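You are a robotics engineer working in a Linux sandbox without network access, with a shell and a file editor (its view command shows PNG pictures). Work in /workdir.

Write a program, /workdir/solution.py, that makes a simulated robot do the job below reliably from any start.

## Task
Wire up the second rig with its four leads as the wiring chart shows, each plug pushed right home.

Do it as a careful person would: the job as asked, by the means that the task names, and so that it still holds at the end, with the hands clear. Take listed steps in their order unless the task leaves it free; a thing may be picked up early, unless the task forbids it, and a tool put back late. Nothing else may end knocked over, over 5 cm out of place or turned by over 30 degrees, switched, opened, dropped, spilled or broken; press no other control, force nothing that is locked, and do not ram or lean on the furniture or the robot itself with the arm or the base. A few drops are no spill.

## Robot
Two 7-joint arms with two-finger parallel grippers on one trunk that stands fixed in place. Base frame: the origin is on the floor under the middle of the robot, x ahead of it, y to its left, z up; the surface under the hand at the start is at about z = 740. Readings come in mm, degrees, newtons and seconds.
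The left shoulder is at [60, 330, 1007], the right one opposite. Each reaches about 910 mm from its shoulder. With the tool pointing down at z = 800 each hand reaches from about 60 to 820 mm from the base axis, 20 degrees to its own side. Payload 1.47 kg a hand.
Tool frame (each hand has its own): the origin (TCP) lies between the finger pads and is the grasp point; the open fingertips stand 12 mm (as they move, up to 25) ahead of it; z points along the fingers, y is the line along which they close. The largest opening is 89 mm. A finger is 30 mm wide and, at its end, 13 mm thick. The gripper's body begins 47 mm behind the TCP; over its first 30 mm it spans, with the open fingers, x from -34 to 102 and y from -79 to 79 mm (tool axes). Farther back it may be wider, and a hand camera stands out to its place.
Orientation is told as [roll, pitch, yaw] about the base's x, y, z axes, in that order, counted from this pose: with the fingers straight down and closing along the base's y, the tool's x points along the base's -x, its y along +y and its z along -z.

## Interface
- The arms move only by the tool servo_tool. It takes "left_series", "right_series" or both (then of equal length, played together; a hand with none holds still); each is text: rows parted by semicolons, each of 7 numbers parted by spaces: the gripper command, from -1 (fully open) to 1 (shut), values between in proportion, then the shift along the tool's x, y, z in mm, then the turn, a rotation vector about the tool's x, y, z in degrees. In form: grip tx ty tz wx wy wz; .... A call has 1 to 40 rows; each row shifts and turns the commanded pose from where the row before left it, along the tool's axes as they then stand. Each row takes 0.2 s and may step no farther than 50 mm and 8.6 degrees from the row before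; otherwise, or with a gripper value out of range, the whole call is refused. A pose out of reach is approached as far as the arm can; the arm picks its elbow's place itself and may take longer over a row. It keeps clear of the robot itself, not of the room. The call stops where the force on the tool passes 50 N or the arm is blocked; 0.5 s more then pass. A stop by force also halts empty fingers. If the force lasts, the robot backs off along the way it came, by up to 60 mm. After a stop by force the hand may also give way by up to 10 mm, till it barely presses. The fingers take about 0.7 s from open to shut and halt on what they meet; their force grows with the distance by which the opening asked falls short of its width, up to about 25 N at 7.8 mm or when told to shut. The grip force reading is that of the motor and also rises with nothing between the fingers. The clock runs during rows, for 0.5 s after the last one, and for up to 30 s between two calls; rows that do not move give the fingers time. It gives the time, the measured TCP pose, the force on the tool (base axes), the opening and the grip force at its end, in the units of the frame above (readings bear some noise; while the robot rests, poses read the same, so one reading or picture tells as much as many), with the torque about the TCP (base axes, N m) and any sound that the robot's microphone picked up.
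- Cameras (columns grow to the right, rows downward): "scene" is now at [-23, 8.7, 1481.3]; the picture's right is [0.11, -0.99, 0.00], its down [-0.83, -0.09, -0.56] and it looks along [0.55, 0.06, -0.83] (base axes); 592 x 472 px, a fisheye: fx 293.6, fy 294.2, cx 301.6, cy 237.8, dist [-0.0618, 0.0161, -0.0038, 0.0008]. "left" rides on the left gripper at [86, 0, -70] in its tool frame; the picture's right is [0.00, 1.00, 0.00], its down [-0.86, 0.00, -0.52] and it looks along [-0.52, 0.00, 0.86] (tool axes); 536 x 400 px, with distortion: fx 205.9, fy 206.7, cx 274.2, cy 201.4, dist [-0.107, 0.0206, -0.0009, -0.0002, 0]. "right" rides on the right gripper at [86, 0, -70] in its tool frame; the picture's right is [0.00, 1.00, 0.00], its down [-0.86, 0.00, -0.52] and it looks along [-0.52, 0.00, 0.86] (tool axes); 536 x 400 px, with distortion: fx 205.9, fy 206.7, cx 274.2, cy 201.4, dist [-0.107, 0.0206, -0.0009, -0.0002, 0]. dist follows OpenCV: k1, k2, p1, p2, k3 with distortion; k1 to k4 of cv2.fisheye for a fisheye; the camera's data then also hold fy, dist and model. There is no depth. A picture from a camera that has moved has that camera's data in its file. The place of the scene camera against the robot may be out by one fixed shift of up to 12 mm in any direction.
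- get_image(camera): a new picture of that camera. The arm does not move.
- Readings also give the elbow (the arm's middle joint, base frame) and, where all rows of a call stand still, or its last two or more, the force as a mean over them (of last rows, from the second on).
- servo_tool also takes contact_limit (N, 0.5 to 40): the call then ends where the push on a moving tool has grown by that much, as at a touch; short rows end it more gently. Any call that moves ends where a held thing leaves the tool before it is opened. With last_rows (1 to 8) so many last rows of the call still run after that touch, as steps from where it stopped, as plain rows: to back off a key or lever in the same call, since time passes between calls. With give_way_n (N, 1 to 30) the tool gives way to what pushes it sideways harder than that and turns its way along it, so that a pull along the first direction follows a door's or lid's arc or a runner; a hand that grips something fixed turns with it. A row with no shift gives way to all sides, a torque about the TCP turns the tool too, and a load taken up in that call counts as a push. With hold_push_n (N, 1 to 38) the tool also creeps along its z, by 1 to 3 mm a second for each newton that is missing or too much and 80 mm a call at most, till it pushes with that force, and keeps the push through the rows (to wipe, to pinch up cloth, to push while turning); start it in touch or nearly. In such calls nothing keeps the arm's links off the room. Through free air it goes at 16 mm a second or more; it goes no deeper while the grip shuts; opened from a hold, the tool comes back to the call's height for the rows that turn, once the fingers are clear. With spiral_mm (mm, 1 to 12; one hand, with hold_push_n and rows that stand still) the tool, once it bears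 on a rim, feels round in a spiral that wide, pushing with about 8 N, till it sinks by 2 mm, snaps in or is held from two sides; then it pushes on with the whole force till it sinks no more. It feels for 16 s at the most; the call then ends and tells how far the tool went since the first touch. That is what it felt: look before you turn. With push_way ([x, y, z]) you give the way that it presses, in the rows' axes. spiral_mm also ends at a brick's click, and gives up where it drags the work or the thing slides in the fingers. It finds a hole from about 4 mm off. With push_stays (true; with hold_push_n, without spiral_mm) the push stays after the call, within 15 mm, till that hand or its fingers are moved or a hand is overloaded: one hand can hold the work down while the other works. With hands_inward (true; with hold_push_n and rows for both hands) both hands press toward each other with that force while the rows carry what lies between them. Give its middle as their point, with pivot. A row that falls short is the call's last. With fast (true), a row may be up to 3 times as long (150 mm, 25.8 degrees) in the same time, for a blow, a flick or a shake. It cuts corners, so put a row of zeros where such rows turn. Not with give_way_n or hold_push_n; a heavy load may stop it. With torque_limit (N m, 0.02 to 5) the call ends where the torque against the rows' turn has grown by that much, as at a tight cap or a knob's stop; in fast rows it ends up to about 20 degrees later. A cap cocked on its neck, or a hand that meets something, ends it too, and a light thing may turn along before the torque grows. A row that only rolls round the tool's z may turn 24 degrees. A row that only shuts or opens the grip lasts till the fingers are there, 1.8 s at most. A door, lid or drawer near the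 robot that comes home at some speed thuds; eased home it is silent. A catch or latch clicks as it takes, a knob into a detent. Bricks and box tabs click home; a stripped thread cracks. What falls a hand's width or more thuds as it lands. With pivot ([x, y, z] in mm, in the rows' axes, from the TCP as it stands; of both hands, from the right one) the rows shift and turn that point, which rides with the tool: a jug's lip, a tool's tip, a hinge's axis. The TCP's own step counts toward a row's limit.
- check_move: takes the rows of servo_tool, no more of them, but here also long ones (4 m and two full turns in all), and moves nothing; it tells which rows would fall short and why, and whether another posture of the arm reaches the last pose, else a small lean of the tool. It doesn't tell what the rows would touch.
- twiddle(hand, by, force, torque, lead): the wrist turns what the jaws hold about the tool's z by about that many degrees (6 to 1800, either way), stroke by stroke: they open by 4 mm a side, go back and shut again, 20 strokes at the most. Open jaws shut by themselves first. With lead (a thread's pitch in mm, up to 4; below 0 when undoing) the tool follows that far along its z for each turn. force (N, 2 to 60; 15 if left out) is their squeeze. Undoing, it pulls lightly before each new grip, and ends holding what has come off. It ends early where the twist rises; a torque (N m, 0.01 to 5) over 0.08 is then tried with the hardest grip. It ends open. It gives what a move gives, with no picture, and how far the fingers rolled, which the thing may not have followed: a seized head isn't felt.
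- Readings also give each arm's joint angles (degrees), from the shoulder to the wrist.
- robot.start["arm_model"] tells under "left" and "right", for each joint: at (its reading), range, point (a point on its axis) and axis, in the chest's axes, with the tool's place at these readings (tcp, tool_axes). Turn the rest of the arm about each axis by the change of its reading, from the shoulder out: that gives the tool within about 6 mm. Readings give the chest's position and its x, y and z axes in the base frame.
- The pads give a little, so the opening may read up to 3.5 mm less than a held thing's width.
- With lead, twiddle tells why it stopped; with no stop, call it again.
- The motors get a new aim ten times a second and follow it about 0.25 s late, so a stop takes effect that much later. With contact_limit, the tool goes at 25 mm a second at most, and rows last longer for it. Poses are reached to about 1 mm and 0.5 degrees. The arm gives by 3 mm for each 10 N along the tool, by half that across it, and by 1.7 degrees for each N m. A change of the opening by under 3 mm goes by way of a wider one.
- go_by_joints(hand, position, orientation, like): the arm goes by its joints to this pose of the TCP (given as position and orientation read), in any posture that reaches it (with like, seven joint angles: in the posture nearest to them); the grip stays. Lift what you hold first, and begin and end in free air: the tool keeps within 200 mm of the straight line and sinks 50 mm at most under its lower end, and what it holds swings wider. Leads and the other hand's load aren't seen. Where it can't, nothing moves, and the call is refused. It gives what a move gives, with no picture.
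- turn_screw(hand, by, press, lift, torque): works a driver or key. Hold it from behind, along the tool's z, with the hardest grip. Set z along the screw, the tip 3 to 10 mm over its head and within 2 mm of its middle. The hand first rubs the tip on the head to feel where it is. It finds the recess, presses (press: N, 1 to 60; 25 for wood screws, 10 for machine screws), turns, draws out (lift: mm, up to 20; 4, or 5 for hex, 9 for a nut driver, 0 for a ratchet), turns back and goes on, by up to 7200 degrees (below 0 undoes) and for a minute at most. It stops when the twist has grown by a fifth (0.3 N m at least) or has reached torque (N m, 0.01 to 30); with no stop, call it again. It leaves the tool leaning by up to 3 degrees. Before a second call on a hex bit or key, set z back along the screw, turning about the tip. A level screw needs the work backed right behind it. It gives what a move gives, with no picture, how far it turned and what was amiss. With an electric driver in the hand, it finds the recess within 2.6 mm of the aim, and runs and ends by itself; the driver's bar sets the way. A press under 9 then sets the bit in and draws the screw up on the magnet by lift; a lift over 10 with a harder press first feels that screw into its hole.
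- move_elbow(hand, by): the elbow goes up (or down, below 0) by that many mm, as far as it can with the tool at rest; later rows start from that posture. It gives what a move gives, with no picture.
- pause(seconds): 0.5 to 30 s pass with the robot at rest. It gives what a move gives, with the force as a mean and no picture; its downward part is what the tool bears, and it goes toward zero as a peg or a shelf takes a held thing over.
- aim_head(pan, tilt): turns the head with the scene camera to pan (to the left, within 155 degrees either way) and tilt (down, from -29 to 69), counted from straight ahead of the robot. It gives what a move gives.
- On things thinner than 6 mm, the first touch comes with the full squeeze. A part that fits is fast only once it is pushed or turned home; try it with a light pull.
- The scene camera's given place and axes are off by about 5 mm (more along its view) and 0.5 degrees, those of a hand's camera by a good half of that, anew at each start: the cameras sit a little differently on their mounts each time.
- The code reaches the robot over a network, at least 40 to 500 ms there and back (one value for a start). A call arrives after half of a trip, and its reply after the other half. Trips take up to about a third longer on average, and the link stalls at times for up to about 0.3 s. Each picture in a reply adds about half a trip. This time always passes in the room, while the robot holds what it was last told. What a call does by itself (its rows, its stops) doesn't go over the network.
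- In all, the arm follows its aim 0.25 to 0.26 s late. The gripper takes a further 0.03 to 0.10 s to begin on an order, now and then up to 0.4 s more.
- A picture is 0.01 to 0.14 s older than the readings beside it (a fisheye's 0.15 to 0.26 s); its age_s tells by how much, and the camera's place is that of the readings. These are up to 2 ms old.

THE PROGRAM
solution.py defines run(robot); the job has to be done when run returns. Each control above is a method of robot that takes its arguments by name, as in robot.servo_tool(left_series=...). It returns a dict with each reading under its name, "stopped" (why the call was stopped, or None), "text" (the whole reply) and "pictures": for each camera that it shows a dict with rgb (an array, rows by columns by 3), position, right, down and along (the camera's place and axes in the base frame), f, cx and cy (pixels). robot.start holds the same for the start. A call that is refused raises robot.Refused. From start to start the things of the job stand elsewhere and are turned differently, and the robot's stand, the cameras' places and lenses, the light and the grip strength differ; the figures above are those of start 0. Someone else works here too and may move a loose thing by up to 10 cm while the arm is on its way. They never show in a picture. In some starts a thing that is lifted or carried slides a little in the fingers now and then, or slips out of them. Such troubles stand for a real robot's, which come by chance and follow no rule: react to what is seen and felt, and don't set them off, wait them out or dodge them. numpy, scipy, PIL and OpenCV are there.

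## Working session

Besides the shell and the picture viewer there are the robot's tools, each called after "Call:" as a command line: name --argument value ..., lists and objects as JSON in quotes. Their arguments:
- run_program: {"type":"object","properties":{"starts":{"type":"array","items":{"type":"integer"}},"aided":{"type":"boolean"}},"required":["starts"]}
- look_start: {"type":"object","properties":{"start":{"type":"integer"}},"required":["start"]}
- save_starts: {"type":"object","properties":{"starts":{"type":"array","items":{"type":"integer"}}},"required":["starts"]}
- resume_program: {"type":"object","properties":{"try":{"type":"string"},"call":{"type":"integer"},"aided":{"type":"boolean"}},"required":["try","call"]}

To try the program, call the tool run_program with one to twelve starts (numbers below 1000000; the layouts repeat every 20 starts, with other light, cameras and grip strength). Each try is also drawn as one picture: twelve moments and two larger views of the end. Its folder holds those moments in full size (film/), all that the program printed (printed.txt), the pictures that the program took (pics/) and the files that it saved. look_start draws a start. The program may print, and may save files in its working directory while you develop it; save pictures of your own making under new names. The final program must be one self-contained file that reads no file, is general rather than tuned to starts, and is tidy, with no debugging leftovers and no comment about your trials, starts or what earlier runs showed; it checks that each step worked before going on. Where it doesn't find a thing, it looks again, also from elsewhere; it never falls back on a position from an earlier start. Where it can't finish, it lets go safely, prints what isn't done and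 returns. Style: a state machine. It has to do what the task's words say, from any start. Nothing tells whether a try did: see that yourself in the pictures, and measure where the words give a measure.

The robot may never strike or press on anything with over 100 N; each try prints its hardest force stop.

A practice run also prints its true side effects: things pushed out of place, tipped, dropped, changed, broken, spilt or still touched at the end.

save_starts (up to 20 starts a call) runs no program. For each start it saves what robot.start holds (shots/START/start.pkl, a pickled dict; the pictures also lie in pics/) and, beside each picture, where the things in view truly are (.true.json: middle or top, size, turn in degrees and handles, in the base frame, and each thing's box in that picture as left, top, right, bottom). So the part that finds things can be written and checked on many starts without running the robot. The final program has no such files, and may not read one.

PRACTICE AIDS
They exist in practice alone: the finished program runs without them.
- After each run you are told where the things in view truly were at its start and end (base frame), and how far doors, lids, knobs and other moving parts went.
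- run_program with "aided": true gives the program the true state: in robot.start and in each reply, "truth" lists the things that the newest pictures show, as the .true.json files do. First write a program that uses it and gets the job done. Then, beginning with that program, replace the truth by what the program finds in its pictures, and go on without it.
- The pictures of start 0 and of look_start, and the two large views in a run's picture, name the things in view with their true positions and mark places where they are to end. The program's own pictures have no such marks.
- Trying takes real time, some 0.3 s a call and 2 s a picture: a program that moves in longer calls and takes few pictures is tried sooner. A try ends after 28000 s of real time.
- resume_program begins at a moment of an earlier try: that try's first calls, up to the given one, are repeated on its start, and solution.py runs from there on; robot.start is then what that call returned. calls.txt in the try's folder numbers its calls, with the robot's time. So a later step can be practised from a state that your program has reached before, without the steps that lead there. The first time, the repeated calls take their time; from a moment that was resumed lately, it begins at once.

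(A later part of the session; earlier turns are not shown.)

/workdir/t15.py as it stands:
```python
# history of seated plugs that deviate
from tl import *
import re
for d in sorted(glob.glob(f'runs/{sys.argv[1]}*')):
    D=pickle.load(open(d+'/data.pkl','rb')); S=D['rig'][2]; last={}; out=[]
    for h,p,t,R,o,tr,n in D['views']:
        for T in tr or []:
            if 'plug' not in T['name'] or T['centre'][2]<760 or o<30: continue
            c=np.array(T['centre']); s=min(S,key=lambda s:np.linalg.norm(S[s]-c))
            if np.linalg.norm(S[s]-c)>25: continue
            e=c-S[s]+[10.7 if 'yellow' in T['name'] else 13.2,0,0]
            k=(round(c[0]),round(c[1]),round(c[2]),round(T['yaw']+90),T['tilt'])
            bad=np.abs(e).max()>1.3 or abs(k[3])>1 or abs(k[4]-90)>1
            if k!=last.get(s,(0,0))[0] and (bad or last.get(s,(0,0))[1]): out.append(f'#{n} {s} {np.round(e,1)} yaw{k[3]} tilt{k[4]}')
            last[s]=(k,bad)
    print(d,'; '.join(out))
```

```bash
cd /workdir; python3 lv.py 017 | cut -c1-130; python3 t15.py 017
```

```text
== runs/017_start43
220 shift left supply OUT red[503 104]4°s0.79 grip[489 103] w12 c2.39 tool4 cost23.25 red[503 164]0°s1.00
270 shift left driver POWER red[508 43]-20°s0.78 grip[424 83] w3.5 c4.63 tool141 cost26.51 red[467 110]-71°s1.00
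279 SETBACK a move was stopped: stopped in row 7 (left hand): touch pose now lies on the row's line, as far along as the tool got
291 not occupied computer ARM {}
294 shift left driver POWER red[506 47]-43°s0.78 grip[430 116] w3.5 c0.88 tool-43 cost25.79 red[465 111]-69°s1.00
303 SETBACK a move was stopped: stopped in row 9 (left hand): touch pose now lies on the row's line, as far along as the tool got
316 not occupied computer ARM {}
319 shift left driver POWER red[482 89]-60°s0.90 grip[472 107] w12 c0.69 tool-60 cost26.78 red[437 28]0°s1.00
340 shift left driver POWER red[492 49]-30°s0.93 grip[454 75] w3.5 c2.97 tool-47 cost31.61 red[426 38]32°s1.00
388 END rounds 16 clock 855.6 calls 388 seated 8
== runs/017_start44
185 shift right keypad OUT yellow[526 -163]-33°s0.95 grip[488 -137] w3.5 c0.60 tool-35 cost21.62 yellow[490 -107]-69°s1.00
291 END rounds 10 clock 572.1 calls 291 seated 8
== runs/017_start46
272 END rounds 9 clock 508.7 calls 272 seated 8
== runs/017_start47
214 shift left driver DATA blue[402 190]28°s0.88 grip[363 167] w3.5 c0.60 tool40 cost21.38 blue[348 166]17°s1.00
269 shift right camera OUT white[516 -132]8°s0.82 grip[456 -140] w3.5 c0.68 tool5 cost21.95 white[435 -211]61°s1.00
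290 shift right camera OUT white[440 -207]71°s0.75 grip[447 -187] w17 c1.83 tool-109 cost25.28 white[515 -267]0°s1.00
341 END rounds 12 clock 656.8 calls 341 seated 8
== runs/017_start52
216 shift left driver DATA blue[423 190]51°s0.92 grip[428 195] w17 c0.30 tool51 cost21.21 blue[484 100]0°s1.00
266 shift right camera OUT white[436 -101]30°s0.90 grip[365 -127] w3.5 c0.76 tool-5 cost23.39 white[375 -176]77°s1.00
314 END rounds 11 clock 678.0 calls 314 seated 8
== runs/017_start53
216 shift right driver POWER red[482 -8]-72°s0.89 grip[482 -8] w12 c0.00 tool-72 cost21.10 red[467 -23]-0°s1.00
266 shift left driver DATA blue[444 233]59°s0.94 grip[402 159] w3.5 c0.80 tool63 cost22.11 blue[446 124]106°s1.00
301 SETBACK the blue plug slid in the fingers
342 END rounds 13 clock 686.2 calls 342 seated 8
== runs/017_start55
244 shift right driver POWER red[511 14]-70°s0.81 grip[515 1] w12 c0.27 tool-70 cost21.52 red[481 -31]0°s1.00
292 END rounds 10 clock 565.0 calls 292 seated 8
== runs/017_start56
214 shift left supply OUT red[531 31]-70°s0.81 grip[502 121] w3.5 c0.92 tool109 cost22.56 red[526 67]-86°s1.00
238 shift left supply OUT red[530 74]-85°s0.92 grip[530 74] w12 c0.00 tool95 cost24.06 red[530 -16]-0°s1.00
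288 shift right keypad OUT yellow[561 -289]-30°s0.78 grip[483 -236] w3.5 c4.39 tool-39 cost25.97 yellow[530 -202]-85°s1.00
309 shift right keypad OUT yellow[562 -288]-30°s0.78 grip[556 -285] w12 c3.12 tool-30 cost27.02 yellow[563 -228]-0°s1.00
326 not occupied camera OUT {}
329 not occupied camera OUT {'look_closer': True}
329 shift right keypad OUT yellow[560 -227]5°s0.91 grip[506 -229] w3.5 c1.56 tool-4 cost27.57 yellow[520 -258]58°s1.00
467 END rounds 47 clock 1048.9 calls 467 seated 7
runs/017_start43 #64 camera OUT [-1.4 -0.2 -0.1] yaw0 tilt89; #93 camera OUT [-1.4 -0.2 -0.1] yaw0 tilt90; #290 computer ARM [-2.5  4.6 -0.2] yaw-16 tilt91; #315 driver DATA [-1.3  2.7 -0.2] yaw-8 tilt90; #315 computer ARM [-2.5  4.6 -0.2] yaw-17 tilt91; #335 driver DATA [-1.3  1.7 -0.2] yaw-7 tilt90; #335 computer ARM [-2.5  4.6 -0.2] yaw-15 tilt91; #356 driver DATA [-1.3  1.7 -0.2] yaw-6 tilt90; #356 computer ARM [-2.5  4.6 -1.2] yaw-15 tilt92
runs/017_start44 
runs/017_start46 #122 camera OUT [-0.2 -1.4 -0.9] yaw0 tilt92; #182 camera OUT [-1.2 -1.4 -0.9] yaw0 tilt92; #211 camera OUT [-1.2 -1.4  0.1] yaw0 tilt92
runs/017_start47 #285 computer KEYS [-0.5 -0.5 -0.8] yaw2 tilt90; #306 computer KEYS [-0.5 -0.5 -0.8] yaw1 tilt90; #338 camera OUT [-2.8 -0.3  1.4] yaw1 tilt85
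runs/017_start52 
runs/017_start53 
runs/017_start55 
runs/017_start56 #325 camera OUT [-1.9  5.8 -1.3] yaw-19 tilt92; #345 camera OUT [-1.9  5.8 -1.3] yaw-18 tilt92
```

```bash
cd /workdir && wc -l src/*.py && cat src/10_head.py src/20_view.py src/30_rig.py
```

```text
  100 src/10_head.py
   91 src/20_view.py
  121 src/30_rig.py
  160 src/40_leads.py
  272 src/50_plan.py
  138 src/60_arms.py
  417 src/70_job.py
   52 src/90_dev.py
 1351 total
"""Wires up the second rig: eight plugs of four leads go into the sockets that the chart names.

The hand cameras first measure the sockets, and with them their own seats on the hands. Then, plug
by plug, the table is mapped, a plug is chosen, gripped from above, carried level to its socket and
pushed until it snaps home. Units are mm, degrees and newtons, in the base frame.
"""
import functools
from collections import Counter
from contextlib import suppress
from dataclasses import dataclass, replace

import cv2
import numpy as np
from scipy.ndimage import gaussian_filter1d, map_coordinates
from scipy.optimize import least_squares, minimize
from scipy.spatial.transform import Rotation


@dataclass(frozen=True)
class Shape:
    """A kind of plug: its moulded body, its metal tip and the hole that takes it."""
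    width: float
    height: float
    length: float
    tip: float
    hole: tuple

    @property
    def flat(self):
        return self.width > self.height


USB = Shape(17, 10, 26, 10, (13.5, 6))
BARREL = Shape(12, 12, 28, 9, (6.5, 6.5))
JACK = Shape(12, 12, 28, 13, (4.5, 4.5))

# The wiring chart, and the plugs on each lead.
CHART = {
    "red": ("supply OUT", "driver POWER"),
    "blue": ("driver DATA", "computer ARM"),
    "yellow": ("computer KEYS", "keypad OUT"),
    "white": ("computer CAM", "camera OUT"),
}
SHAPES = {"red": BARREL, "blue": USB, "yellow": JACK, "white": USB}
COLOURS = {socket: colour for colour, sockets in CHART.items() for socket in sockets}

# The build of the rig, counted to the left along its front from the middle of the row of boxes.
PANEL = {
    "supply OUT": (263, BARREL), "driver POWER": (184, BARREL), "driver DATA": (128, USB),
    "computer ARM": (54, USB), "computer SPARE": (6, USB), "computer KEYS": (-42, JACK),
    "computer CAM": (-90, USB), "keypad OUT": (-174, JACK), "camera OUT": (-264, USB),
}
BOXES = {"blue": (156, 108), "green": (-174, 72), "orange": (-264, 68)}
BOX_HEIGHT, BOX_DEPTH = 56, 60
SOCKET_HEIGHT = 26
PLATE = (23.5, 15.5)
BENCH_SPAN, BENCH_DEPTH = (-420, 355), 310
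TABLE_GUESS = 740

CABLE_WIDTH, CABLE_LENGTH = 3.5, 355
GRIP_BEHIND_FRONT = 21
LEAST_MATCH = 0.5
TOLERATED_CLUTTER = 50
HOOK, DETOUR = 40, 20
PUSH, MOST_TENSION = 18, 5
MOST_ROUNDS = 45

STIFFNESS = 2.3
SHOULDER = (60, 330)
ARM_REACH, REACH_ACROSS = 740, 170
WRIST_RANGE = (-70, 190)
POSTURE = [-100, 60, 120, 130, -45, 90, -145]
UP = np.array([0.0, 0.0, 1.0])
HANDS = {"left": 1, "right": -1}


class Setback(Exception):
    """A step did not do what it should have."""


def heading(yaw):
    """The level unit vectors along a yaw and to its left."""
    c, s = np.cos(np.radians(yaw)), np.sin(np.radians(yaw))
    return np.array([c, s, 0.0]), np.array([-s, c, 0.0])


def wrap(angle):
    return (angle + 180) % 360 - 180


def attitude(yaw=0.0, pitch=0.0, roll=0.0):
    """The tool's axes, as columns, for an orientation as the robot tells it."""
    return Rotation.from_euler("xyz", [roll, pitch, yaw], degrees=True).as_matrix() @ np.diag([-1.0, 1, -1])


def fingertip(opening):
    """How far the fingertips stand ahead of the TCP."""
    return float(np.interp(opening, [0, 18, 31, 45, 67, 89], [24.8, 25.2, 24.9, 23.6, 19.7, 12.3]))


# ---------------------------------------------------------------------------------------- cameras

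class View:
    """A hand camera's picture, with the place it was taken from."""

    def __init__(self, picture, tcp, tool, opening, seat):
        self.picture = picture
        self.rgb = np.asarray(picture["rgb"], np.float32)
        self.tcp, self.tool, self.opening = tcp, tool, opening
        self.reseat(seat)

    def reseat(self, seat):
        """Corrects the camera's given place by a shift and a turn in its own axes."""
        axes = np.array([self.picture[k] for k in ("right", "down", "along")], float)
        self.eye = np.asarray(self.picture["position"], float) + seat[:3] @ axes
        self.axes = Rotation.from_rotvec(seat[3:], degrees=True).as_matrix() @ axes

    def project(self, points):
        local = (points - self.eye) @ self.axes.T
        depth = np.maximum(local[..., 2], 1e-3)
        a, b = np.clip(local[..., 0] / depth, -3, 3), np.clip(local[..., 1] / depth, -3, 3)
        k1, k2, p1, p2, k3 = self.picture["dist"]
        r2 = a * a + b * b
        gain = 1 + r2 * (k1 + r2 * (k2 + r2 * k3))
        u = a * gain + 2 * p1 * a * b + p2 * (r2 + 2 * a * a)
        v = b * gain + 2 * p2 * a * b + p1 * (r2 + 2 * b * b)
        return np.stack([u * self.picture["f"] + self.picture["cx"],
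                         v * self.picture["fy"] + self.picture["cy"]], -1)

    def unhidden(self, points):
        """Whether the line of sight to each point misses the hand's own fingers and body."""
        eye = (self.eye - self.tcp) @ self.tool
        sight = (points - self.eye) @ self.tool
        forward = np.maximum(-sight[..., 0], 1e-3)
        near, far = (np.minimum((eye[0] - x) / forward, 1) for x in (17, -17))
        above_tips = fingertip(self.opening) + 2 - (eye[2] + near * sight[..., 2])
        beside = np.abs(eye[1] + near * sight[..., 1]) - self.opening / 2
        between = np.abs(eye[1] + far * sight[..., 1]) < self.opening / 2 - 1
        clear = (above_tips < 0) | (near >= 1) | between | (beside > 16 + 1.3 * above_tips)
        return clear & (forward < 2.1 * sight[..., 2])

    def sample(self, points):
        """The colours at a grid of points in space, and which of them are in sight."""
        pixels = self.project(points).astype(np.float32)
        colours = cv2.remap(self.rgb, pixels[..., 0], pixels[..., 1], cv2.INTER_CUBIC,
                            borderMode=cv2.BORDER_REPLICATE)
        inside = ((pixels > 1) & (pixels < np.array(self.rgb.shape[1::-1]) - 2)).all(-1)
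        return np.maximum(colours, 0), inside & self.unhidden(points)


class Sheet:
    """A rectangular grid of points in space: the rows run along one axis, the columns along the other."""

    def __init__(self, origin, row_axis, row_span, column_axis, column_span, step):
        self.origin, self.step = np.asarray(origin, float), step
        self.axes = np.array([row_axis, column_axis], float)
        self.low = np.array([row_span[0], column_span[0]], float)
        self.rows = np.arange(row_span[0], row_span[1] + step / 2, step)
        self.columns = np.arange(column_span[0], column_span[1] + step / 2, step)
        self.points = self.origin + self.rows[:, None, None] * self.axes[0] + self.columns[:, None] * self.axes[1]

    def point(self, cell):
        return self.origin + (self.low + np.asarray(cell) * self.step) @ self.axes

    def cell(self, points):
        return ((points - self.origin) @ self.axes.T - self.low) / self.step


def mosaic(views, sheet):
    """A sheet's colours, each from the nearest view that has it in sight, and which ones were seen."""
    colours = np.zeros(sheet.points.shape, np.float32)
    nearest = np.full(sheet.points.shape[:2], np.inf)
    for view in views:
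        sampled, seen = view.sample(sheet.points)
        distance = np.linalg.norm(sheet.points - view.eye, axis=-1)
        better = seen & (distance < nearest)
        colours[better], nearest[better] = sampled[better], distance[better]
    return colours, np.isfinite(nearest)


def summit(score):
    """The highest cell of a map, to a fraction of a cell, and its height."""
    row, column = np.unravel_index(np.argmax(score), score.shape)
    cell = np.array([row, column], float)
    for axis, line in enumerate((score[:, column], score[row])):
        i = int(cell[axis])
        if 0 < i < len(line) - 1:
            cell[axis] += (line[i + 1] - line[i - 1]) / (2 * max(2 * line[i] - line[i - 1] - line[i + 1], 1e-9))
    return cell, float(score[row, column])


# ---------------------------------------------------------------------------------------- the rig

class Rig:
    """The row of boxes: the middle of its front at the sockets' height, and its sockets."""

    def __init__(self, middle, yaw):
        self.middle, self.yaw = np.asarray(middle, float), yaw
        self.inward, self.left = heading(yaw)
        self.table = self.middle[2] - SOCKET_HEIGHT
        self.sockets = {name: self.middle + along * self.left for name, (along, _) in PANEL.items()}

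    def place(self, before, along, height):
        """The point so far before the front, so far left of its middle and so high over the table."""
        return self.middle - before * self.inward + along * self.left + (height - SOCKET_HEIGHT) * UP

    def before(self, points):
        return (self.middle - points) @ self.inward

    def along(self, points):
        return (points - self.middle) @ self.left


def find_rig(views):
    """Finds the rig roughly by the tops of its blue, green and orange boxes."""
    sheet = Sheet([0, 0, TABLE_GUESS + BOX_HEIGHT], [1, 0, 0], (330, 900), [0, 1, 0], (-600, 600), 3)
    colours, seen = mosaic(views, sheet)
    r, g, b = np.moveaxis(colours / np.median(colours[seen], axis=0), -1, 0)
    total = np.maximum(np.maximum(r, g), b) + 0.15
    masks = {"blue": (b - r > 0.5 * total) & (b - g > 0.25 * total),
             "green": (g - r > 0.3 * total) & (g - b > 0.15 * total),
             "orange": (r - g > 0.3 * total) & (g - b > 0.12 * total)}
    masks = {colour: cv2.morphologyEx(mask.astype(np.float32), cv2.MORPH_CLOSE, np.ones((9, 9)))
             for colour, mask in masks.items()}
    offsets = np.stack(np.meshgrid(np.arange(-66, 67), np.arange(-110, 111), indexing="ij"), -1) * sheet.step
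    best = (0.0, None)
    for yaw in range(-24, 25, 2):
        depth, along = (offsets @ axis[:2] for axis in heading(yaw))
        scores = []
        for colour, (middle, width) in BOXES.items():
            aside = np.abs(along - middle) - width / 2
            top = (aside < 0) & (depth > 0) & (depth < BOX_DEPTH)
            rim = (aside < 12) & (depth > 0) & (depth < BOX_DEPTH + 15) & ~top
            kernel = (top / top.sum() - 0.7 * rim / rim.sum()).astype(np.float32)
            scores.append(cv2.filter2D(masks[colour], -1, kernel, borderType=cv2.BORDER_CONSTANT))
        cell, score = summit(np.mean(scores, axis=0))
        if score > best[0]:
            best = (score, Rig(sheet.point(cell) + (SOCKET_HEIGHT - BOX_HEIGHT) * UP, yaw))
    return best[1] if best[0] > 0.35 else None


def soft_box(sheet, height, width):
    """A rectangle about a sheet's origin, with edges a millimetre wide."""
    return np.outer(np.clip(height / 2 - np.abs(sheet.rows) + 0.5, 0, 1),
                    np.clip(width / 2 - np.abs(sheet.columns) + 0.5, 0, 1))


def find_socket(view, rig, name, slack):
    """The pixel of a socket, found as a pale plate with a dark hole within slack mm of its place."""
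    place, shape = rig.sockets[name], PANEL[name][1]
    sight = place - view.eye
    if sight @ rig.inward < 0.45 * np.linalg.norm(sight) or np.linalg.norm(sight) > 270:
        return None
    high, wide, step = PLATE[1] / 2 + 3.25, PLATE[0] / 2 + 4.25, 1 / 3
    model = Sheet(place, UP, (-high, high), rig.left, (-wide, wide), step)
    if shape.flat:
        hole = soft_box(model, shape.hole[1], shape.hole[0])
    else:
        hole = np.clip(shape.hole[0] / 2 + 0.5 - np.hypot(model.rows[:, None], model.columns), 0, 1)
    template = cv2.GaussianBlur((soft_box(model, PLATE[1], PLATE[0]) - hole).astype(np.float32), (0, 0), 1.5)
    sheet = Sheet(place, UP, (-high - slack, high + slack), rig.left, (-wide - slack, wide + slack), step)
    colours, seen = view.sample(sheet.points)
    corner, score = summit(cv2.matchTemplate(colours.min(-1), template, cv2.TM_CCOEFF_NORMED))
    row, column = np.round(corner).astype(int)
    if score < 0.7 or not seen[row:row + template.shape[0], column:column + template.shape[1]].all():
        return None
    return view.project(sheet.point(corner + (np.array(template.shape) - 1) / 2))


def measure_rig(rig, views, seats, slack):
    """Fits the sockets and the cameras' seats to all sightings; views are (hand, view) pairs.

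    Returns the measured rig and, for each socket, the number of sightings that agree with it.
    """
    names = list(PANEL)
    sightings = []
    for hand, view in views:
        found = [(i, find_socket(view, rig, name, slack)) for i, name in enumerate(names)]
        found = [(i, pixel) for i, pixel in found if pixel is not None]
        if found:
            sightings.append((hand, view, [i for i, _ in found], np.array([pixel for _, pixel in found])))

    def unpack(x):
        fitted = Rig(x[:3], x[3])
        sockets = np.array(list(fitted.sockets.values())) + x[16:].reshape(-1, 3)
        return fitted, sockets, dict(zip(HANDS, x[4:16].reshape(2, 6)))

    def misses(x):
        _, sockets, trial = unpack(x)
        for hand, view, indices, pixels in sightings:
            view.reseat(trial[hand])
            yield indices, view.project(sockets[indices]) - pixels

    def residuals(x):
        priors = [(x[:4] - start[:4]) / [30, 30, 5, 10], x[4:16] / np.tile([3, 3, 3, 0.4, 0.4, 0.4], 2), x[16:] / 0.4]
        return np.concatenate([miss.ravel() / 0.25 for _, miss in misses(x)] + priors)

    start = np.concatenate([rig.middle, [rig.yaw], *seats.values(), np.zeros(3 * len(names))])
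    solution = least_squares(residuals, start, loss="soft_l1", f_scale=1.5).x
    fitted, sockets, trial = unpack(solution)
    fitted.sockets = dict(zip(names, sockets))
    support = dict.fromkeys(names, 0)
    for indices, miss in misses(solution):
        for i, pixels in zip(indices, np.linalg.norm(miss, axis=1)):
            support[names[i]] += int(pixels < 1)
    seats.update(trial)
    for hand, view in views:
        view.reseat(seats[hand])
    return fitted, support
```

```bash
cd /workdir && cat src/40_leads.py src/50_plan.py
```

```text
# --------------------------------------------------------------------------------------- the leads

@dataclass
class Plug:
    """A plug: the middle of its body and the way its tip points."""
    colour: str
    centre: np.ndarray
    yaw: float
    score: float = 1.0

    @property
    def shape(self):
        return SHAPES[self.colour]

    def point(self, ahead, aside=0.0):
        forward, left = heading(self.yaw)
        return self.centre + np.multiply.outer(ahead, forward) + np.multiply.outer(aside, left)


def ramp(values, low, high):
    return np.clip((values - low) / (high - low), 0, 1).astype(np.float32)


class Plan:
    """How much of each lead's colour one view shows, drawn on a level sheet over the table."""

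    def __init__(self, view, rig, height=6, reach=300):
        self.eye, self.found = view.eye, {}
        span = np.clip(rig.along(view.eye) + np.array([-reach, reach]), *BENCH_SPAN)
        self.sheet = Sheet(rig.place(0, 0, height), rig.inward, (-BENCH_DEPTH, -2), rig.left, span, 1)
        colours, seen = view.sample(self.sheet.points)
        self.seen = seen.astype(np.float32)
        tint = np.median(colours[seen], axis=0)
        balanced = colours * (tint.mean() / tint)
        table = self.table_brightness(balanced, tint.mean())
        headroom = np.clip(245 - table, 25, table)
        # A hue counts only if it shows both as taken and balanced: a clipped white has no tint.
        hues = np.minimum(self.hues(colours), self.hues(balanced)) / table
        # Edges are sharper in brightness than in hue, so a patch must also differ from the table in that.
        brighter = (balanced.max(-1) - table) / headroom
        cover = ramp(np.maximum(brighter, 1 - balanced.min(-1) / table), 0.25, 0.7) * self.seen
        self.inks = {}
        for colour, hue in zip(("red", "blue", "yellow"), hues):
            strongest = np.maximum(cv2.dilate(hue.astype(np.float32), np.ones((15, 15))), 0.3)
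            glossy = ramp(brighter, 0.5, 0.8) * ramp(hue, 0.12, 0.22)
            self.inks[colour] = cover * np.maximum(ramp(hue / strongest, 0.25, 0.6), glossy)
        hueless = 1 - cv2.dilate(ramp(hues.max(0), 0.1, 0.22), np.ones((3, 3)))
        self.inks["white"] = ramp((colours.min(-1) - table) / headroom, 0.2, 0.6) * hueless * self.seen

    @staticmethod
    def hues(colours):
        r, g, b = np.moveaxis(colours, -1, 0)
        return np.array([r - g - 1.5 * np.maximum(g - b, 0), b - r, np.minimum(r, g) - b - 0.4 * np.maximum(r - g, 0)])

    def table_brightness(self, balanced, typical):
        """The brightness of the bare table at each cell, shadows included."""
        grey = balanced.mean(-1).astype(np.float32)
        plain = (self.seen > 0) & (np.ptp(balanced, axis=-1) < 0.15 * grey + 6)
        table = np.full_like(grey, typical)
        for sigma, margin in ((25, 1.5), (12, 1.25), (8, 1.15)):
            weight = (plain & (grey < margin * table)).astype(np.float32)
            table = ((cv2.GaussianBlur(grey * weight, (0, 0), sigma) + 0.01 * table)
                     / (cv2.GaussianBlur(weight, (0, 0), sigma) + 0.01))
        return np.maximum(table, 0.4 * typical)

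    def read(self, layer, points):
        """A layer's values where the lines of sight through some points meet the sheet."""
        sight = points - self.eye
        cells = self.sheet.cell(self.eye + sight * (self.sheet.origin[2] - self.eye[2]) / sight[..., 2:])
        return map_coordinates(layer, np.moveaxis(cells, -1, 0), order=1, output=np.float32)

    def distance(self, plug):
        """How far off this view is from a plug; far more if part of the plug is out of sight."""
        in_sight = self.read(self.seen, plug.point(np.arange(-25, 16, 5))).mean()
        return np.linalg.norm(plug.centre - self.eye) / max(in_sight, 0.01) ** 2

    def fit(self, guess, turns):
        """The plug that matches the picture best near a guess, trying the given turns first."""
        ahead, aside, weights = outline(guess.colour)

        def moved(change):
            return Plug(guess.colour, guess.centre + [change[0], change[1], 0], wrap(guess.yaw + 3 * change[2]))

        def misfit(change):
            return -float(weights @ self.read(self.inks[guess.colour], moved(change).point(ahead, aside)))

        start = min((np.array([0, 0, turn / 3]) for turn in turns), key=misfit)
        simplex = start + np.vstack([np.zeros(3), 2.5 * np.eye(3)])
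        best = minimize(misfit, start, method="Nelder-Mead",
                        options={"initial_simplex": simplex, "xatol": 0.1, "fatol": 1e-3})
        return replace(moved(best.x), score=-best.fun)

    def plugs(self, colour):
        """The plugs of a colour that lie in sight, the best matches first."""
        if colour in self.found:
            return self.found[colour]
        body = cv2.GaussianBlur(self.inks[colour], (0, 0), SHAPES[colour].width / 2.5)
        found = []
        for _ in range(10):
            cell, strength = summit(body)
            if strength < 0.4:
                break
            cv2.circle(body, (round(cell[1]), round(cell[0])), 14, 0, -1)
            plug = self.fit(Plug(colour, self.sheet.point(cell), 0), range(0, 360, 10))
            found += [plug, self.fit(plug, [180])]
        self.found[colour] = distinct(plug for plug in found if plug.score > LEAST_MATCH)
        return self.found[colour]


@functools.cache
def outline(colour):
    """Points on and around a plug, with weights that add up to 1 over a perfect match."""
    shape = SHAPES[colour]
    ahead, aside = np.meshgrid(np.arange(-45, 40, 1.25), np.arange(-15, 15.1, 1.25))
    front, side, beside = ahead - shape.length / 2, np.abs(aside) - shape.width / 2, np.abs(aside)
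    back = -ahead - shape.length / 2
    tip = (front < shape.tip + 1) & (beside < shape.hole[0] / 2 + 1) & (colour == "white")
    parts = [
        (0.8, (front < 0) & (back < 0) & (side < 0)),
        (0.2, (back > 1) & (back < 25) & (beside < 1.5)),
        (-0.5, (front < 0) & (back < 0) & (side > 1) & (side < 6)),
        (-0.25, (front > 0) & (front < 6) & (side < 0) & ~tip),
        (-0.2, (back > 0) & (back < 6) & (side < 0) & (beside > 4)),
        (-0.15, (front > shape.tip + 2) & (front < shape.tip + 12) & (beside < 2)),
    ]
    weights = sum(weight * part / max(part.sum(), 1) for weight, part in parts)
    return ahead[weights != 0], aside[weights != 0], weights[weights != 0]


def nearest(plans, plug):
    return min(plans, key=lambda plan: plan.distance(plug))


def ink_at(plans, colour, points):
    """How much of a colour lies at points on the table, each told by the nearest view that has it in sight."""
    distances = [np.linalg.norm(points - plan.eye, axis=-1) + 1000 * (plan.read(plan.seen, points) < 0.99)
                 for plan in plans]
    inks = np.array([plan.read(plan.inks[colour], points) for plan in plans])
    return np.take_along_axis(inks, np.argmin(distances, axis=0)[None], 0)[0]


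def find_plugs(plans, colour):
    """The plugs of a colour, each as told by a view that sees its place about as well as any."""
    found = []
    for plan in plans:
        for plug in plan.plugs(colour):
            if plan.distance(plug) < 1.1 * nearest(plans, plug).distance(plug):
                found.append(plug)
    return distinct(found)


def distinct(plugs):
    """The best of each group of plugs that are one and the same."""
    kept = []
    for plug in sorted(plugs, key=lambda plug: -plug.score):
        if all(np.linalg.norm((plug.centre - other.centre)[:2]) > 14 for other in kept):
            kept.append(plug)
    return kept


# ----------------------------------------------------------------------------------------- planning

@dataclass
class Grip:
    """Where the fingers take a plug or its cable, and how wide it is there."""
    centre: np.ndarray
    yaw: float
    width: float
    cost: float

    @property
    def opening(self):
        return self.width + 11


@dataclass
class Move:
    """Takes a plug to its socket or, given a spot, only to a better place on the table."""
    hand: str
    plug: Plug
    socket: str
    grip: Grip
    tool_yaw: float
    cost: float
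    spot: Plug = None


def follow_cable(plan, plug):
    """Points 8 mm apart on the cable that leaves a plug, each with the yaw that leads back to the plug."""
    point, yaw, trail = plug.point(-plug.shape.length / 2 - 8), plug.yaw, []
    for _ in range(14):
        trail.append((point, yaw))
        turns = np.arange(-24, 25, 4)
        reaches = np.arange(3, 19, 3)[:, None]
        inks = [plan.read(plan.inks[plug.colour], point - reaches * heading(yaw + turn)[0]).mean() for turn in turns]
        if max(inks) < 0.1:
            break
        yaw += float(np.average(turns, weights=np.power(inks, 4)))
        point = point - 8 * heading(yaw)[0]
    return trail


class Clutter:
    """A map of all that is in the way of the fingers about one plug, lying or hanging over the table."""

    def __init__(self, plans, rig, plug, trail, neighbours, reach):
        self.sheet = Sheet(plug.centre, rig.inward, (-reach, reach), rig.left, (-reach, reach), 2)
        heights = np.arange(2, SOCKET_HEIGHT + 3, 4) + rig.table - plug.centre[2]
        points = self.sheet.points + heights[:, None, None, None] * UP
        least = np.full(points.shape[:-1], np.inf)
        for plan in plans:
            seen = plan.read(plan.seen, points) > 0.99
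            least[seen] = np.minimum(least, plan.read(self.others(plan, plug, trail), points))[seen]
        # Cables that hang from the sockets, and other plugs, are worse than cables that lie flat.
        hanging = ramp(-rig.before(self.sheet.points), -100, -60)
        self.map = ramp(np.where(np.isfinite(least), least, 0).max(0), 0.2, 0.4) * (1 + 3 * hanging)
        for other in neighbours:
            ends = np.round(self.sheet.cell(other.point(np.array([-0.3, 0.3]) * other.shape.length))).astype(int)
            cv2.line(self.map, ends[0, ::-1].tolist(), ends[1, ::-1].tolist(), 4, round(other.shape.width / 2))

    @staticmethod
    def others(plan, plug, trail):
        """A view's ink but for that of the plug itself and the start of its cable."""
        def stroke(points, width):
            cells = np.round(plan.sheet.cell(np.array(points))[:, ::-1]).astype(np.int32)
            return cv2.polylines(np.ones(plan.seen.shape, np.float32), [cells], False, 0, int(width))

        shape, slant = plug.shape, np.linalg.norm((plug.centre - plan.eye)[:2]) / (plan.eye - plug.centre)[2]
        body = stroke(plug.point(np.array([-0.4, 0.4]) * shape.length), shape.width + 10 + 8 * slant)
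        tip = stroke(plug.point(np.array([-0.3 * shape.length, 0.5 * shape.length + shape.tip - 3])), shape.width + 2)
        own = body * tip * stroke([plug.centre] + [point for point, _ in trail], 14)
        inks = [ink * (own if colour == plug.colour else tip if colour == "white" else np.maximum(tip, 0.4))
                for colour, ink in plan.inks.items()]
        return cv2.dilate(np.max(inks, axis=0), np.ones((3, 3)))

    def under(self, centres, yaw, opening, margin=0):
        """How many square millimetres of it the fingers would meet, those between them counted most."""
        ahead, aside = np.meshgrid(np.arange(-16 - margin, 17 + margin, 2),
                                   np.linspace(-1, 1, 31) * (opening / 2 + 14 + margin))
        weights = np.where(np.abs(aside) < opening / 2 + 6 + margin, 1, 0.25) * 2 * (aside[1, 0] - aside[0, 0])
        forward, left = heading(yaw)
        points = centres[..., None, None, :] + ahead[..., None] * forward + aside[..., None] * left
        cells = np.moveaxis(self.sheet.cell(points), -1, 0)
        return (map_coordinates(self.map, cells, order=1) * weights).sum((-2, -1))


def clear_of_boxes(rig, grip):
    """Whether the fingers, which widen upward, stay off the boxes."""
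    slant = np.radians(grip.yaw - rig.yaw)
    return rig.before(grip.centre) > 17 * abs(np.cos(slant)) + (grip.opening / 2 + 30) * abs(np.sin(slant))


def tool_yaws(hand, yaw, turn, either_way):
    """The tool's yaws for a grip from which the wrist can still make a turn."""
    for tool_yaw in wrap(yaw) + np.arange(-360, 361, 180 if either_way else 360):
        if all(WRIST_RANGE[0] <= HANDS[hand] * end <= WRIST_RANGE[1] for end in (tool_yaw, tool_yaw + turn)):
            yield tool_yaw


def far_side(colour, other):
    """To which side another lead's sockets lie if the two leads are too short to be hooked together, else 0."""
    gap = min((PANEL[theirs][0] - PANEL[ours][0] for ours in CHART[colour] for theirs in CHART[other]), key=abs)
    return np.sign(gap) if abs(gap) > 200 else 0


def polyline(*corners):
    return np.concatenate([np.linspace(start, end, 20) for start, end in zip(corners, corners[1:])])


class Forecast:
    """Foresees how the leads will lie as plugs go in, to find an order in which no cable covers a loose plug."""

    def __init__(self, rig, pairs):
        self.rig, self.pairs = rig, pairs
        self.course, self.cover, self.trouble = map(functools.cache, (self.course, self.cover, self.trouble))

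    def course(self, colour, loose):
        """Points along a lead while only some of its ends are loose: a U of the cable's length, open to the rig."""
        if len(loose) == 2:
            first, second = (self.pairs[socket] for socket in loose)
            return polyline(first.point(20), first.point(-180), second.point(-180), second.point(20))
        first, second = ([self.pairs[socket].centre] * 2 if socket in loose
                         else [self.rig.place(before, PANEL[socket][0], 6) for before in (13, 60)]
                         for socket in CHART[colour])
        half = (CABLE_LENGTH + 45 - 47 * (2 - len(loose))) / 2
        depth = np.sqrt(max(half ** 2 - np.sum((first[1] - second[1]) ** 2) / 4, 0))
        return polyline(*first, (first[1] + second[1]) / 2 - 0.9 * depth * self.rig.inward, *second[::-1])

    def cover(self, socket, colour, loose):
        """How much another lead is in the way of a plug, or of its way to its socket if they must not be hooked."""
        plug, course = self.pairs[socket], self.course(colour, loose)
        nearness = np.exp(-(np.linalg.norm(course - plug.point(-7), axis=1) / 32) ** 2)
        cost = np.max(nearness * np.where(self.rig.before(course) < 110, 4, 2))
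        if far_side(plug.colour, colour):
            way = polyline(plug.centre, self.rig.place(75, PANEL[socket][0], 6))
            cost += HOOK * np.exp(-(np.linalg.norm(course[:, None] - way, axis=-1).min() / 30) ** 2)
        return cost

    def trouble(self, loose):
        """The least cost of putting in all of the loose plugs."""
        return min((self.step(socket, loose) + self.trouble(loose - {socket}) for socket in loose), default=0.0)

    def step(self, socket, loose):
        plug, rig = self.pairs[socket], self.rig
        cost = sum(self.cover(socket, colour, loose & frozenset(sockets))
                   for colour, sockets in CHART.items() if colour != plug.colour)
        for twin in loose & frozenset(CHART[plug.colour]) - {socket}:
            lane, start, along = PANEL[socket][0], rig.along(plug.centre), rig.along(self.pairs[twin].centre)
            cost += 2 * np.exp(-((along - lane) / 35) ** 2) + 3 * ((along - lane) * (along - start) < 0)
        return cost

    def regret(self, socket):
        """How much more trouble is foreseen if this plug goes in next."""
        loose = frozenset(self.pairs)
        return self.step(socket, loose) + self.trouble(loose - {socket}) - self.trouble(loose)


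class Planner:
    """Lists what can be done next with the loose plugs, the most promising moves first."""

    def __init__(self, rig, plans, pairs, tries, misses):
        self.rig, self.plans, self.pairs, self.tries, self.misses = rig, plans, pairs, tries, misses
        self.trails = {socket: follow_cable(nearest(plans, plug), plug) for socket, plug in pairs.items()}
        self.forecast, self.clutter = Forecast(rig, pairs), {}

    def moves(self):
        """Plain insertions, then shifts of plugs that have none, then insertions that may hook leads together."""
        insertions = self.gather(self.insertions, 56)
        yield from (move for move in insertions if move.cost < DETOUR)
        shifts = self.gather(self.shifts, 210)
        for shift in shifts:
            needless = any(move.socket == shift.socket for move in insertions) and not self.fenced(shift.socket)
            shift.cost += DETOUR + 2 * self.tries[shift.socket] + HOOK * needless
        yield from sorted(shifts + [move for move in insertions if move.cost >= DETOUR],
                          key=lambda move: move.cost)

    def gather(self, kind, reach):
        for socket, plug in self.pairs.items():
            neighbours = [other for other in self.pairs.values() if other is not plug]
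            self.clutter[socket] = Clutter(self.plans, self.rig, plug, self.trails[socket], neighbours, reach)
        moves = [replace(move, cost=move.cost + self.tries[socket] / 2)
                 for socket, plug in self.pairs.items() for move in kind(socket, plug) if np.isfinite(move.cost)]
        return sorted(moves, key=lambda move: move.cost)

    def grip(self, socket, centre, yaw, width, cost):
        grip = Grip(centre, yaw, width, cost)
        grip.cost += float(self.clutter[socket].under(centre, yaw, grip.opening)) / TOLERATED_CLUTTER
        return grip if clear_of_boxes(self.rig, grip) else replace(grip, cost=np.inf)

    def stretch(self, hand, *places):
        """A cost that grows as a hand has to reach farther from its shoulder."""
        shoulder = np.array([SHOULDER[0], HANDS[hand] * SHOULDER[1]])
        distance = max(np.linalg.norm(place[:2] - shoulder) for place in places)
        across = max(-HANDS[hand] * self.rig.along(place) for place in places)
        return distance / 1000 if distance < ARM_REACH and across < REACH_ACROSS else np.inf

    def insertions(self, socket, plug):
        """Moves that take a plug straight to its socket; after two misses it is shifted first."""
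        grips = [self.grip(socket, plug.point(plug.shape.length / 2 - GRIP_BEHIND_FRONT - back),
                           plug.yaw, plug.shape.width, back / 25) for back in (0, 3.5, 7)]
        grip = min(grips, key=lambda grip: grip.cost)
        if grip.cost > 1 or self.misses[socket] >= 2:
            return
        cost = grip.cost + self.forecast.regret(socket) + HOOK * self.fenced(socket)
        for hand in HANDS:
            stretch = self.stretch(hand, plug.centre, self.rig.sockets[socket])
            for tool_yaw in tool_yaws(hand, plug.yaw, wrap(self.rig.yaw - plug.yaw), False):
                yield Move(hand, plug, socket, grip, tool_yaw, cost + stretch)

    def fenced(self, socket, start=None):
        """Whether a plug's way to its socket leads over a lead that it must not be hooked to."""
        plug = self.pairs[socket]
        start = plug.centre if start is None else start
        end = self.rig.place(75, PANEL[socket][0], 3)
        way = start + np.multiply.outer(np.linspace(0, 1, 200), end - start)
        inks = [ink_at(self.plans, colour, way) for colour in CHART if far_side(plug.colour, colour)]
        return any(ink.max() > 0.5 for ink in inks)

    def shifts(self, socket, plug):
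        """Moves that take a plug to a clear spot, lifted by its body or dragged by its cable."""
        lifts = [self.grip(socket, plug.point(ahead), plug.yaw, plug.shape.width, abs(ahead) / 60)
                 for ahead in range(-21, 22, 7)]
        drags = [self.grip(socket, point, yaw, CABLE_WIDTH, 0.6 + i / 25)
                 for i, (point, yaw) in enumerate(self.trails[socket][3:-2])]
        grips = sorted(drags if drags and self.fenced(socket) else lifts + drags, key=lambda grip: grip.cost)
        skipped = self.tries[socket] // 3 % max(len(grips) - 3, 1)
        lifted = self.best_spot(socket, self.lifted_spots(plug))
        for grip in grips[skipped:skipped + 4]:
            dragged = grip.width == CABLE_WIDTH
            cost, spot = self.best_spot(socket, self.dragged_spots(socket, plug, grip)) if dragged else lifted
            for hand in HANDS if spot else ():
                stretch = self.stretch(hand, grip.centre, spot.centre)
                for tool_yaw in tool_yaws(hand, grip.yaw, wrap(spot.yaw - plug.yaw), True):
                    yield Move(hand, plug, socket, grip, tool_yaw,
                               grip.cost + cost / 3 + stretch + abs(tool_yaw) / 900, spot)

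    def lifted_spots(self, plug):
        """Where a plug may be set down pointing at the rig; not far back, whence its cable would push it."""
        centres = Sheet(plug.centre, self.rig.inward, (-135, 135), self.rig.left, (-150, 150), 15).points
        ahead = (centres - plug.centre) @ heading(plug.yaw)[0]
        return [Plug(plug.colour, centre, self.rig.yaw) for centre in centres[ahead > -35]]

    def dragged_spots(self, socket, plug, grip):
        """Where a plug trails to as its cable is drawn back, as far as the table and the lead's other end allow."""
        link = (plug.centre - grip.centre) * [1, 1, 0]
        length, link_yaw = np.linalg.norm(link), np.degrees(np.arctan2(link[1], link[0]))
        anchors = [self.rig.place(37, PANEL[other][0], 6) for other in CHART[plug.colour] if other not in self.pairs]
        spots = []
        for veer in range(-75, 76, 15):
            for distance in range(30, 150, 15):
                goal = grip.centre - distance * heading(link_yaw + veer)[0]
                lag = 2 * np.degrees(np.arctan(np.tan(np.radians(veer / 2)) * np.exp(-distance / length)))
                if (60 < self.rig.before(goal) < 275 and abs(self.rig.along(goal)) < 310
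                        and all(np.linalg.norm(goal - anchor) < CABLE_LENGTH - length - 40 for anchor in anchors)):
                    centre = goal + length * heading(link_yaw + veer - lag)[0]
                    spots.append(Plug(plug.colour, centre, wrap(plug.yaw + veer - lag)))
        return spots

    def best_spot(self, socket, spots):
        """The cost of the spot that is easiest to take the plug from, and that spot: free, near and in line."""
        plug, rig, rated = self.pairs[socket], self.rig, []
        for spot in spots:
            if 55 < rig.before(spot.centre) < 235 and abs(rig.along(spot.centre)) < 290:
                cost = (float(self.clutter[socket].under(spot.centre, spot.yaw, 28, margin=14)) / TOLERATED_CLUTTER
                        + np.linalg.norm(spot.centre - plug.centre) / 100 + abs(wrap(spot.yaw - rig.yaw)) / 90
                        + abs(rig.along(spot.centre) - PANEL[socket][0]) / 150)
                rated.append((cost, spot))
        best = sorted(rated, key=lambda pair: pair[0])[:30]
        return min(((cost + 5 * self.fenced(socket, spot.centre), spot) for cost, spot in best),
                   key=lambda pair: pair[0], default=(np.inf, None))
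```

```bash
cd /workdir && cat src/60_arms.py
```

```text
# ---------------------------------------------------------------------------------------- the arms

STILL = np.zeros(6)


class Arms:
    """Moves the hands to poses in the base frame and keeps the newest readings."""

    def __init__(self, robot):
        self.robot, self.reading, self.sounds = robot, dict(robot.start), []
        self.aim = {hand: self.pose(hand) for hand in HANDS}
        self.grip = dict.fromkeys(HANDS, -1.0)
        self.seats = {hand: np.zeros(6) for hand in HANDS}

    def pose(self, hand):
        roll, pitch, yaw = self.reading[f"{hand}_orientation"]
        return np.array(self.reading[f"{hand}_position"], float), attitude(yaw, pitch, roll)

    def yaw(self, hand):
        """The hand's yaw, counted on through the half turn on the side to which its wrist turns far."""
        middle = HANDS[hand] * np.mean(WRIST_RANGE)
        return middle + wrap(self.reading[f"{hand}_orientation"][2] - middle)

    def opening(self, hand):
        return self.reading[f"{hand}_gripper_width"]

    def force(self, hand):
        return np.array(self.reading[f"{hand}_contact_force"], float)

    def listen(self, reply):
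        self.sounds += [line for line in reply["text"].splitlines() if line.startswith("heard")]
        return reply

    def heard(self, sound):
        return sum(line.count(sound) for line in self.sounds)

    def forget(self, sound):
        self.sounds = [line.replace(sound, "") for line in self.sounds]

    def look(self, hand):
        picture = self.listen(self.robot.get_image(camera=hand))["pictures"][hand]
        return View(picture, *self.pose(hand), self.opening(hand), self.seats[hand])

    def set_opening(self, hand, opening):
        """Sets the opening that the next rows ask for; 0 squeezes."""
        self.grip[hand] = float(np.interp(opening, [0, 10.7, 17.8, 30.7, 44.9, 89], [1, 0.75, 0.6, 0.3, 0, -1]))

    def series(self, hand, rows):
        return {f"{hand}_series": ";".join(" ".join(f"{v:.3f}" for v in (self.grip[hand], *row)) for row in rows)}

    def play(self, hand, rows, **options):
        """Plays rows, in as many calls as it takes; tells why it was stopped."""
        for first in range(0, len(rows), 40):
            reply = self.listen(self.robot.servo_tool(**self.series(hand, rows[first:first + 40]), **options))
            self.reading.update(reply)
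            if reply["stopped"]:
                self.aim[hand] = self.pose(hand)
                return reply["stopped"]
        return None

    def work_fingers(self, hand, opening):
        self.set_opening(hand, opening)
        self.play(hand, [STILL] * 3)

    def rows_to(self, hand, poses, speed, turn_speed=35):
        """Rows that lead through the poses, each leg eased in and out."""
        (position, tool), rows = self.aim[hand], []
        for goal, goal_tool in poses:
            shift, turn = goal - position, Rotation.from_matrix(tool.T @ goal_tool).as_rotvec(degrees=True)
            count = int(max(np.linalg.norm(shift) / speed, np.linalg.norm(turn) / turn_speed) / 0.2 * 1.3) + 1
            weights = np.minimum(np.minimum(np.arange(count), np.arange(count)[::-1]) + 0.7, max(count / 5, 0.7))
            for share in weights / weights.sum():
                rows.append(np.concatenate([share * shift @ tool, share * turn]))
                tool = tool @ Rotation.from_rotvec(share * turn, degrees=True).as_matrix()
            position = goal
        return rows

    def move(self, hand, poses, speed=200, **options):
        """Takes a hand through a list of (position, tool) poses; to be stopped or to fall short is a setback."""
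        stopped = self.play(hand, self.rows_to(hand, poses, speed) + [STILL], **options)
        if stopped:
            raise Setback(f"a move was stopped: {stopped}")
        (goal, goal_tool), (position, tool) = poses[-1], self.pose(hand)
        slant = Rotation.from_matrix(goal_tool.T @ tool).as_rotvec(degrees=True)
        if np.linalg.norm(position - goal) > 8 or np.linalg.norm(slant) > 4:
            self.aim[hand] = position, tool
            raise Setback(f"the {hand} hand fell short of its pose")
        # Where the hand comes to rest tells, with some scatter, where it is really aimed.
        self.aim[hand] = (goal + position) / 2, goal_tool @ Rotation.from_rotvec(slant / 2, degrees=True).as_matrix()

    def go(self, hand, position, tool, speed=200):
        self.move(hand, [(position, tool)], speed)

    def twisted(self, hand):
        """Whether an arm is far from the posture in which it reaches all over the bench."""
        joints = self.reading[f"{hand}_joint angles"]
        return joints[1] < 10 or np.abs(np.subtract(joints, POSTURE))[:5].max() > 140

    def untwist(self, hand, position):
        """Takes an arm by its joints to that posture, with the fingers down at a place in free air."""
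        try:
            reply = self.robot.go_by_joints(hand=hand, position=position.tolist(), orientation=[0, 0, 0], like=POSTURE)
        except self.robot.Refused as refusal:
            raise Setback(f"the {hand} arm cannot change its posture: {refusal}") from refusal
        self.reading.update(self.listen(reply))
        self.aim[hand] = self.pose(hand)

    def creep(self, hand, position, tool, run_up):
        """Comes to a pose in short steps along a run-up, so that the joints' friction is allowed for."""
        for share in (1, 0.7, 0.45, 0.2, 0):
            self.go(hand, position - share * run_up, tool, 60)

    def feel(self, hand, shift, limit, step=3):
        """Shifts a hand slowly until the push on it has grown by the limit; tells whether it touched."""
        position, tool = self.aim[hand]
        count = int(np.linalg.norm(shift) / step) + 1
        rows = [np.concatenate([shift @ tool / count, np.zeros(3)])] * count
        touched = self.play(hand, rows + [STILL], contact_limit=limit) is not None
        share = (self.pose(hand)[0] - position) @ shift / (shift @ shift) if touched else 1
        self.aim[hand] = position + share * shift, tool
        return touched

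    def push(self, hand, force, **options):
        """Pushes the way a held plug points; the hand is then aimed beyond its place by as much as the arm gives."""
        position, tool = self.aim[hand]
        self.play(hand, [STILL] * 8, hold_push_n=force, push_way=[-1, 0, 0], **options)
        way = -tool[:, 0]
        self.aim[hand] = position + way * ((self.pose(hand)[0] - position - self.force(hand) / STIFFNESS) @ way), tool

    def reaches(self, hand, poses):
        (position, tool), rows = self.aim[hand], []
        for goal, goal_tool in poses:
            turn = Rotation.from_matrix(tool.T @ goal_tool).as_rotvec(degrees=True)
            rows.append(np.concatenate([(goal - position) @ tool, turn]))
            position, tool = goal, goal_tool
        return "short" not in self.listen(self.robot.check_move(**self.series(hand, rows)))["text"]
```

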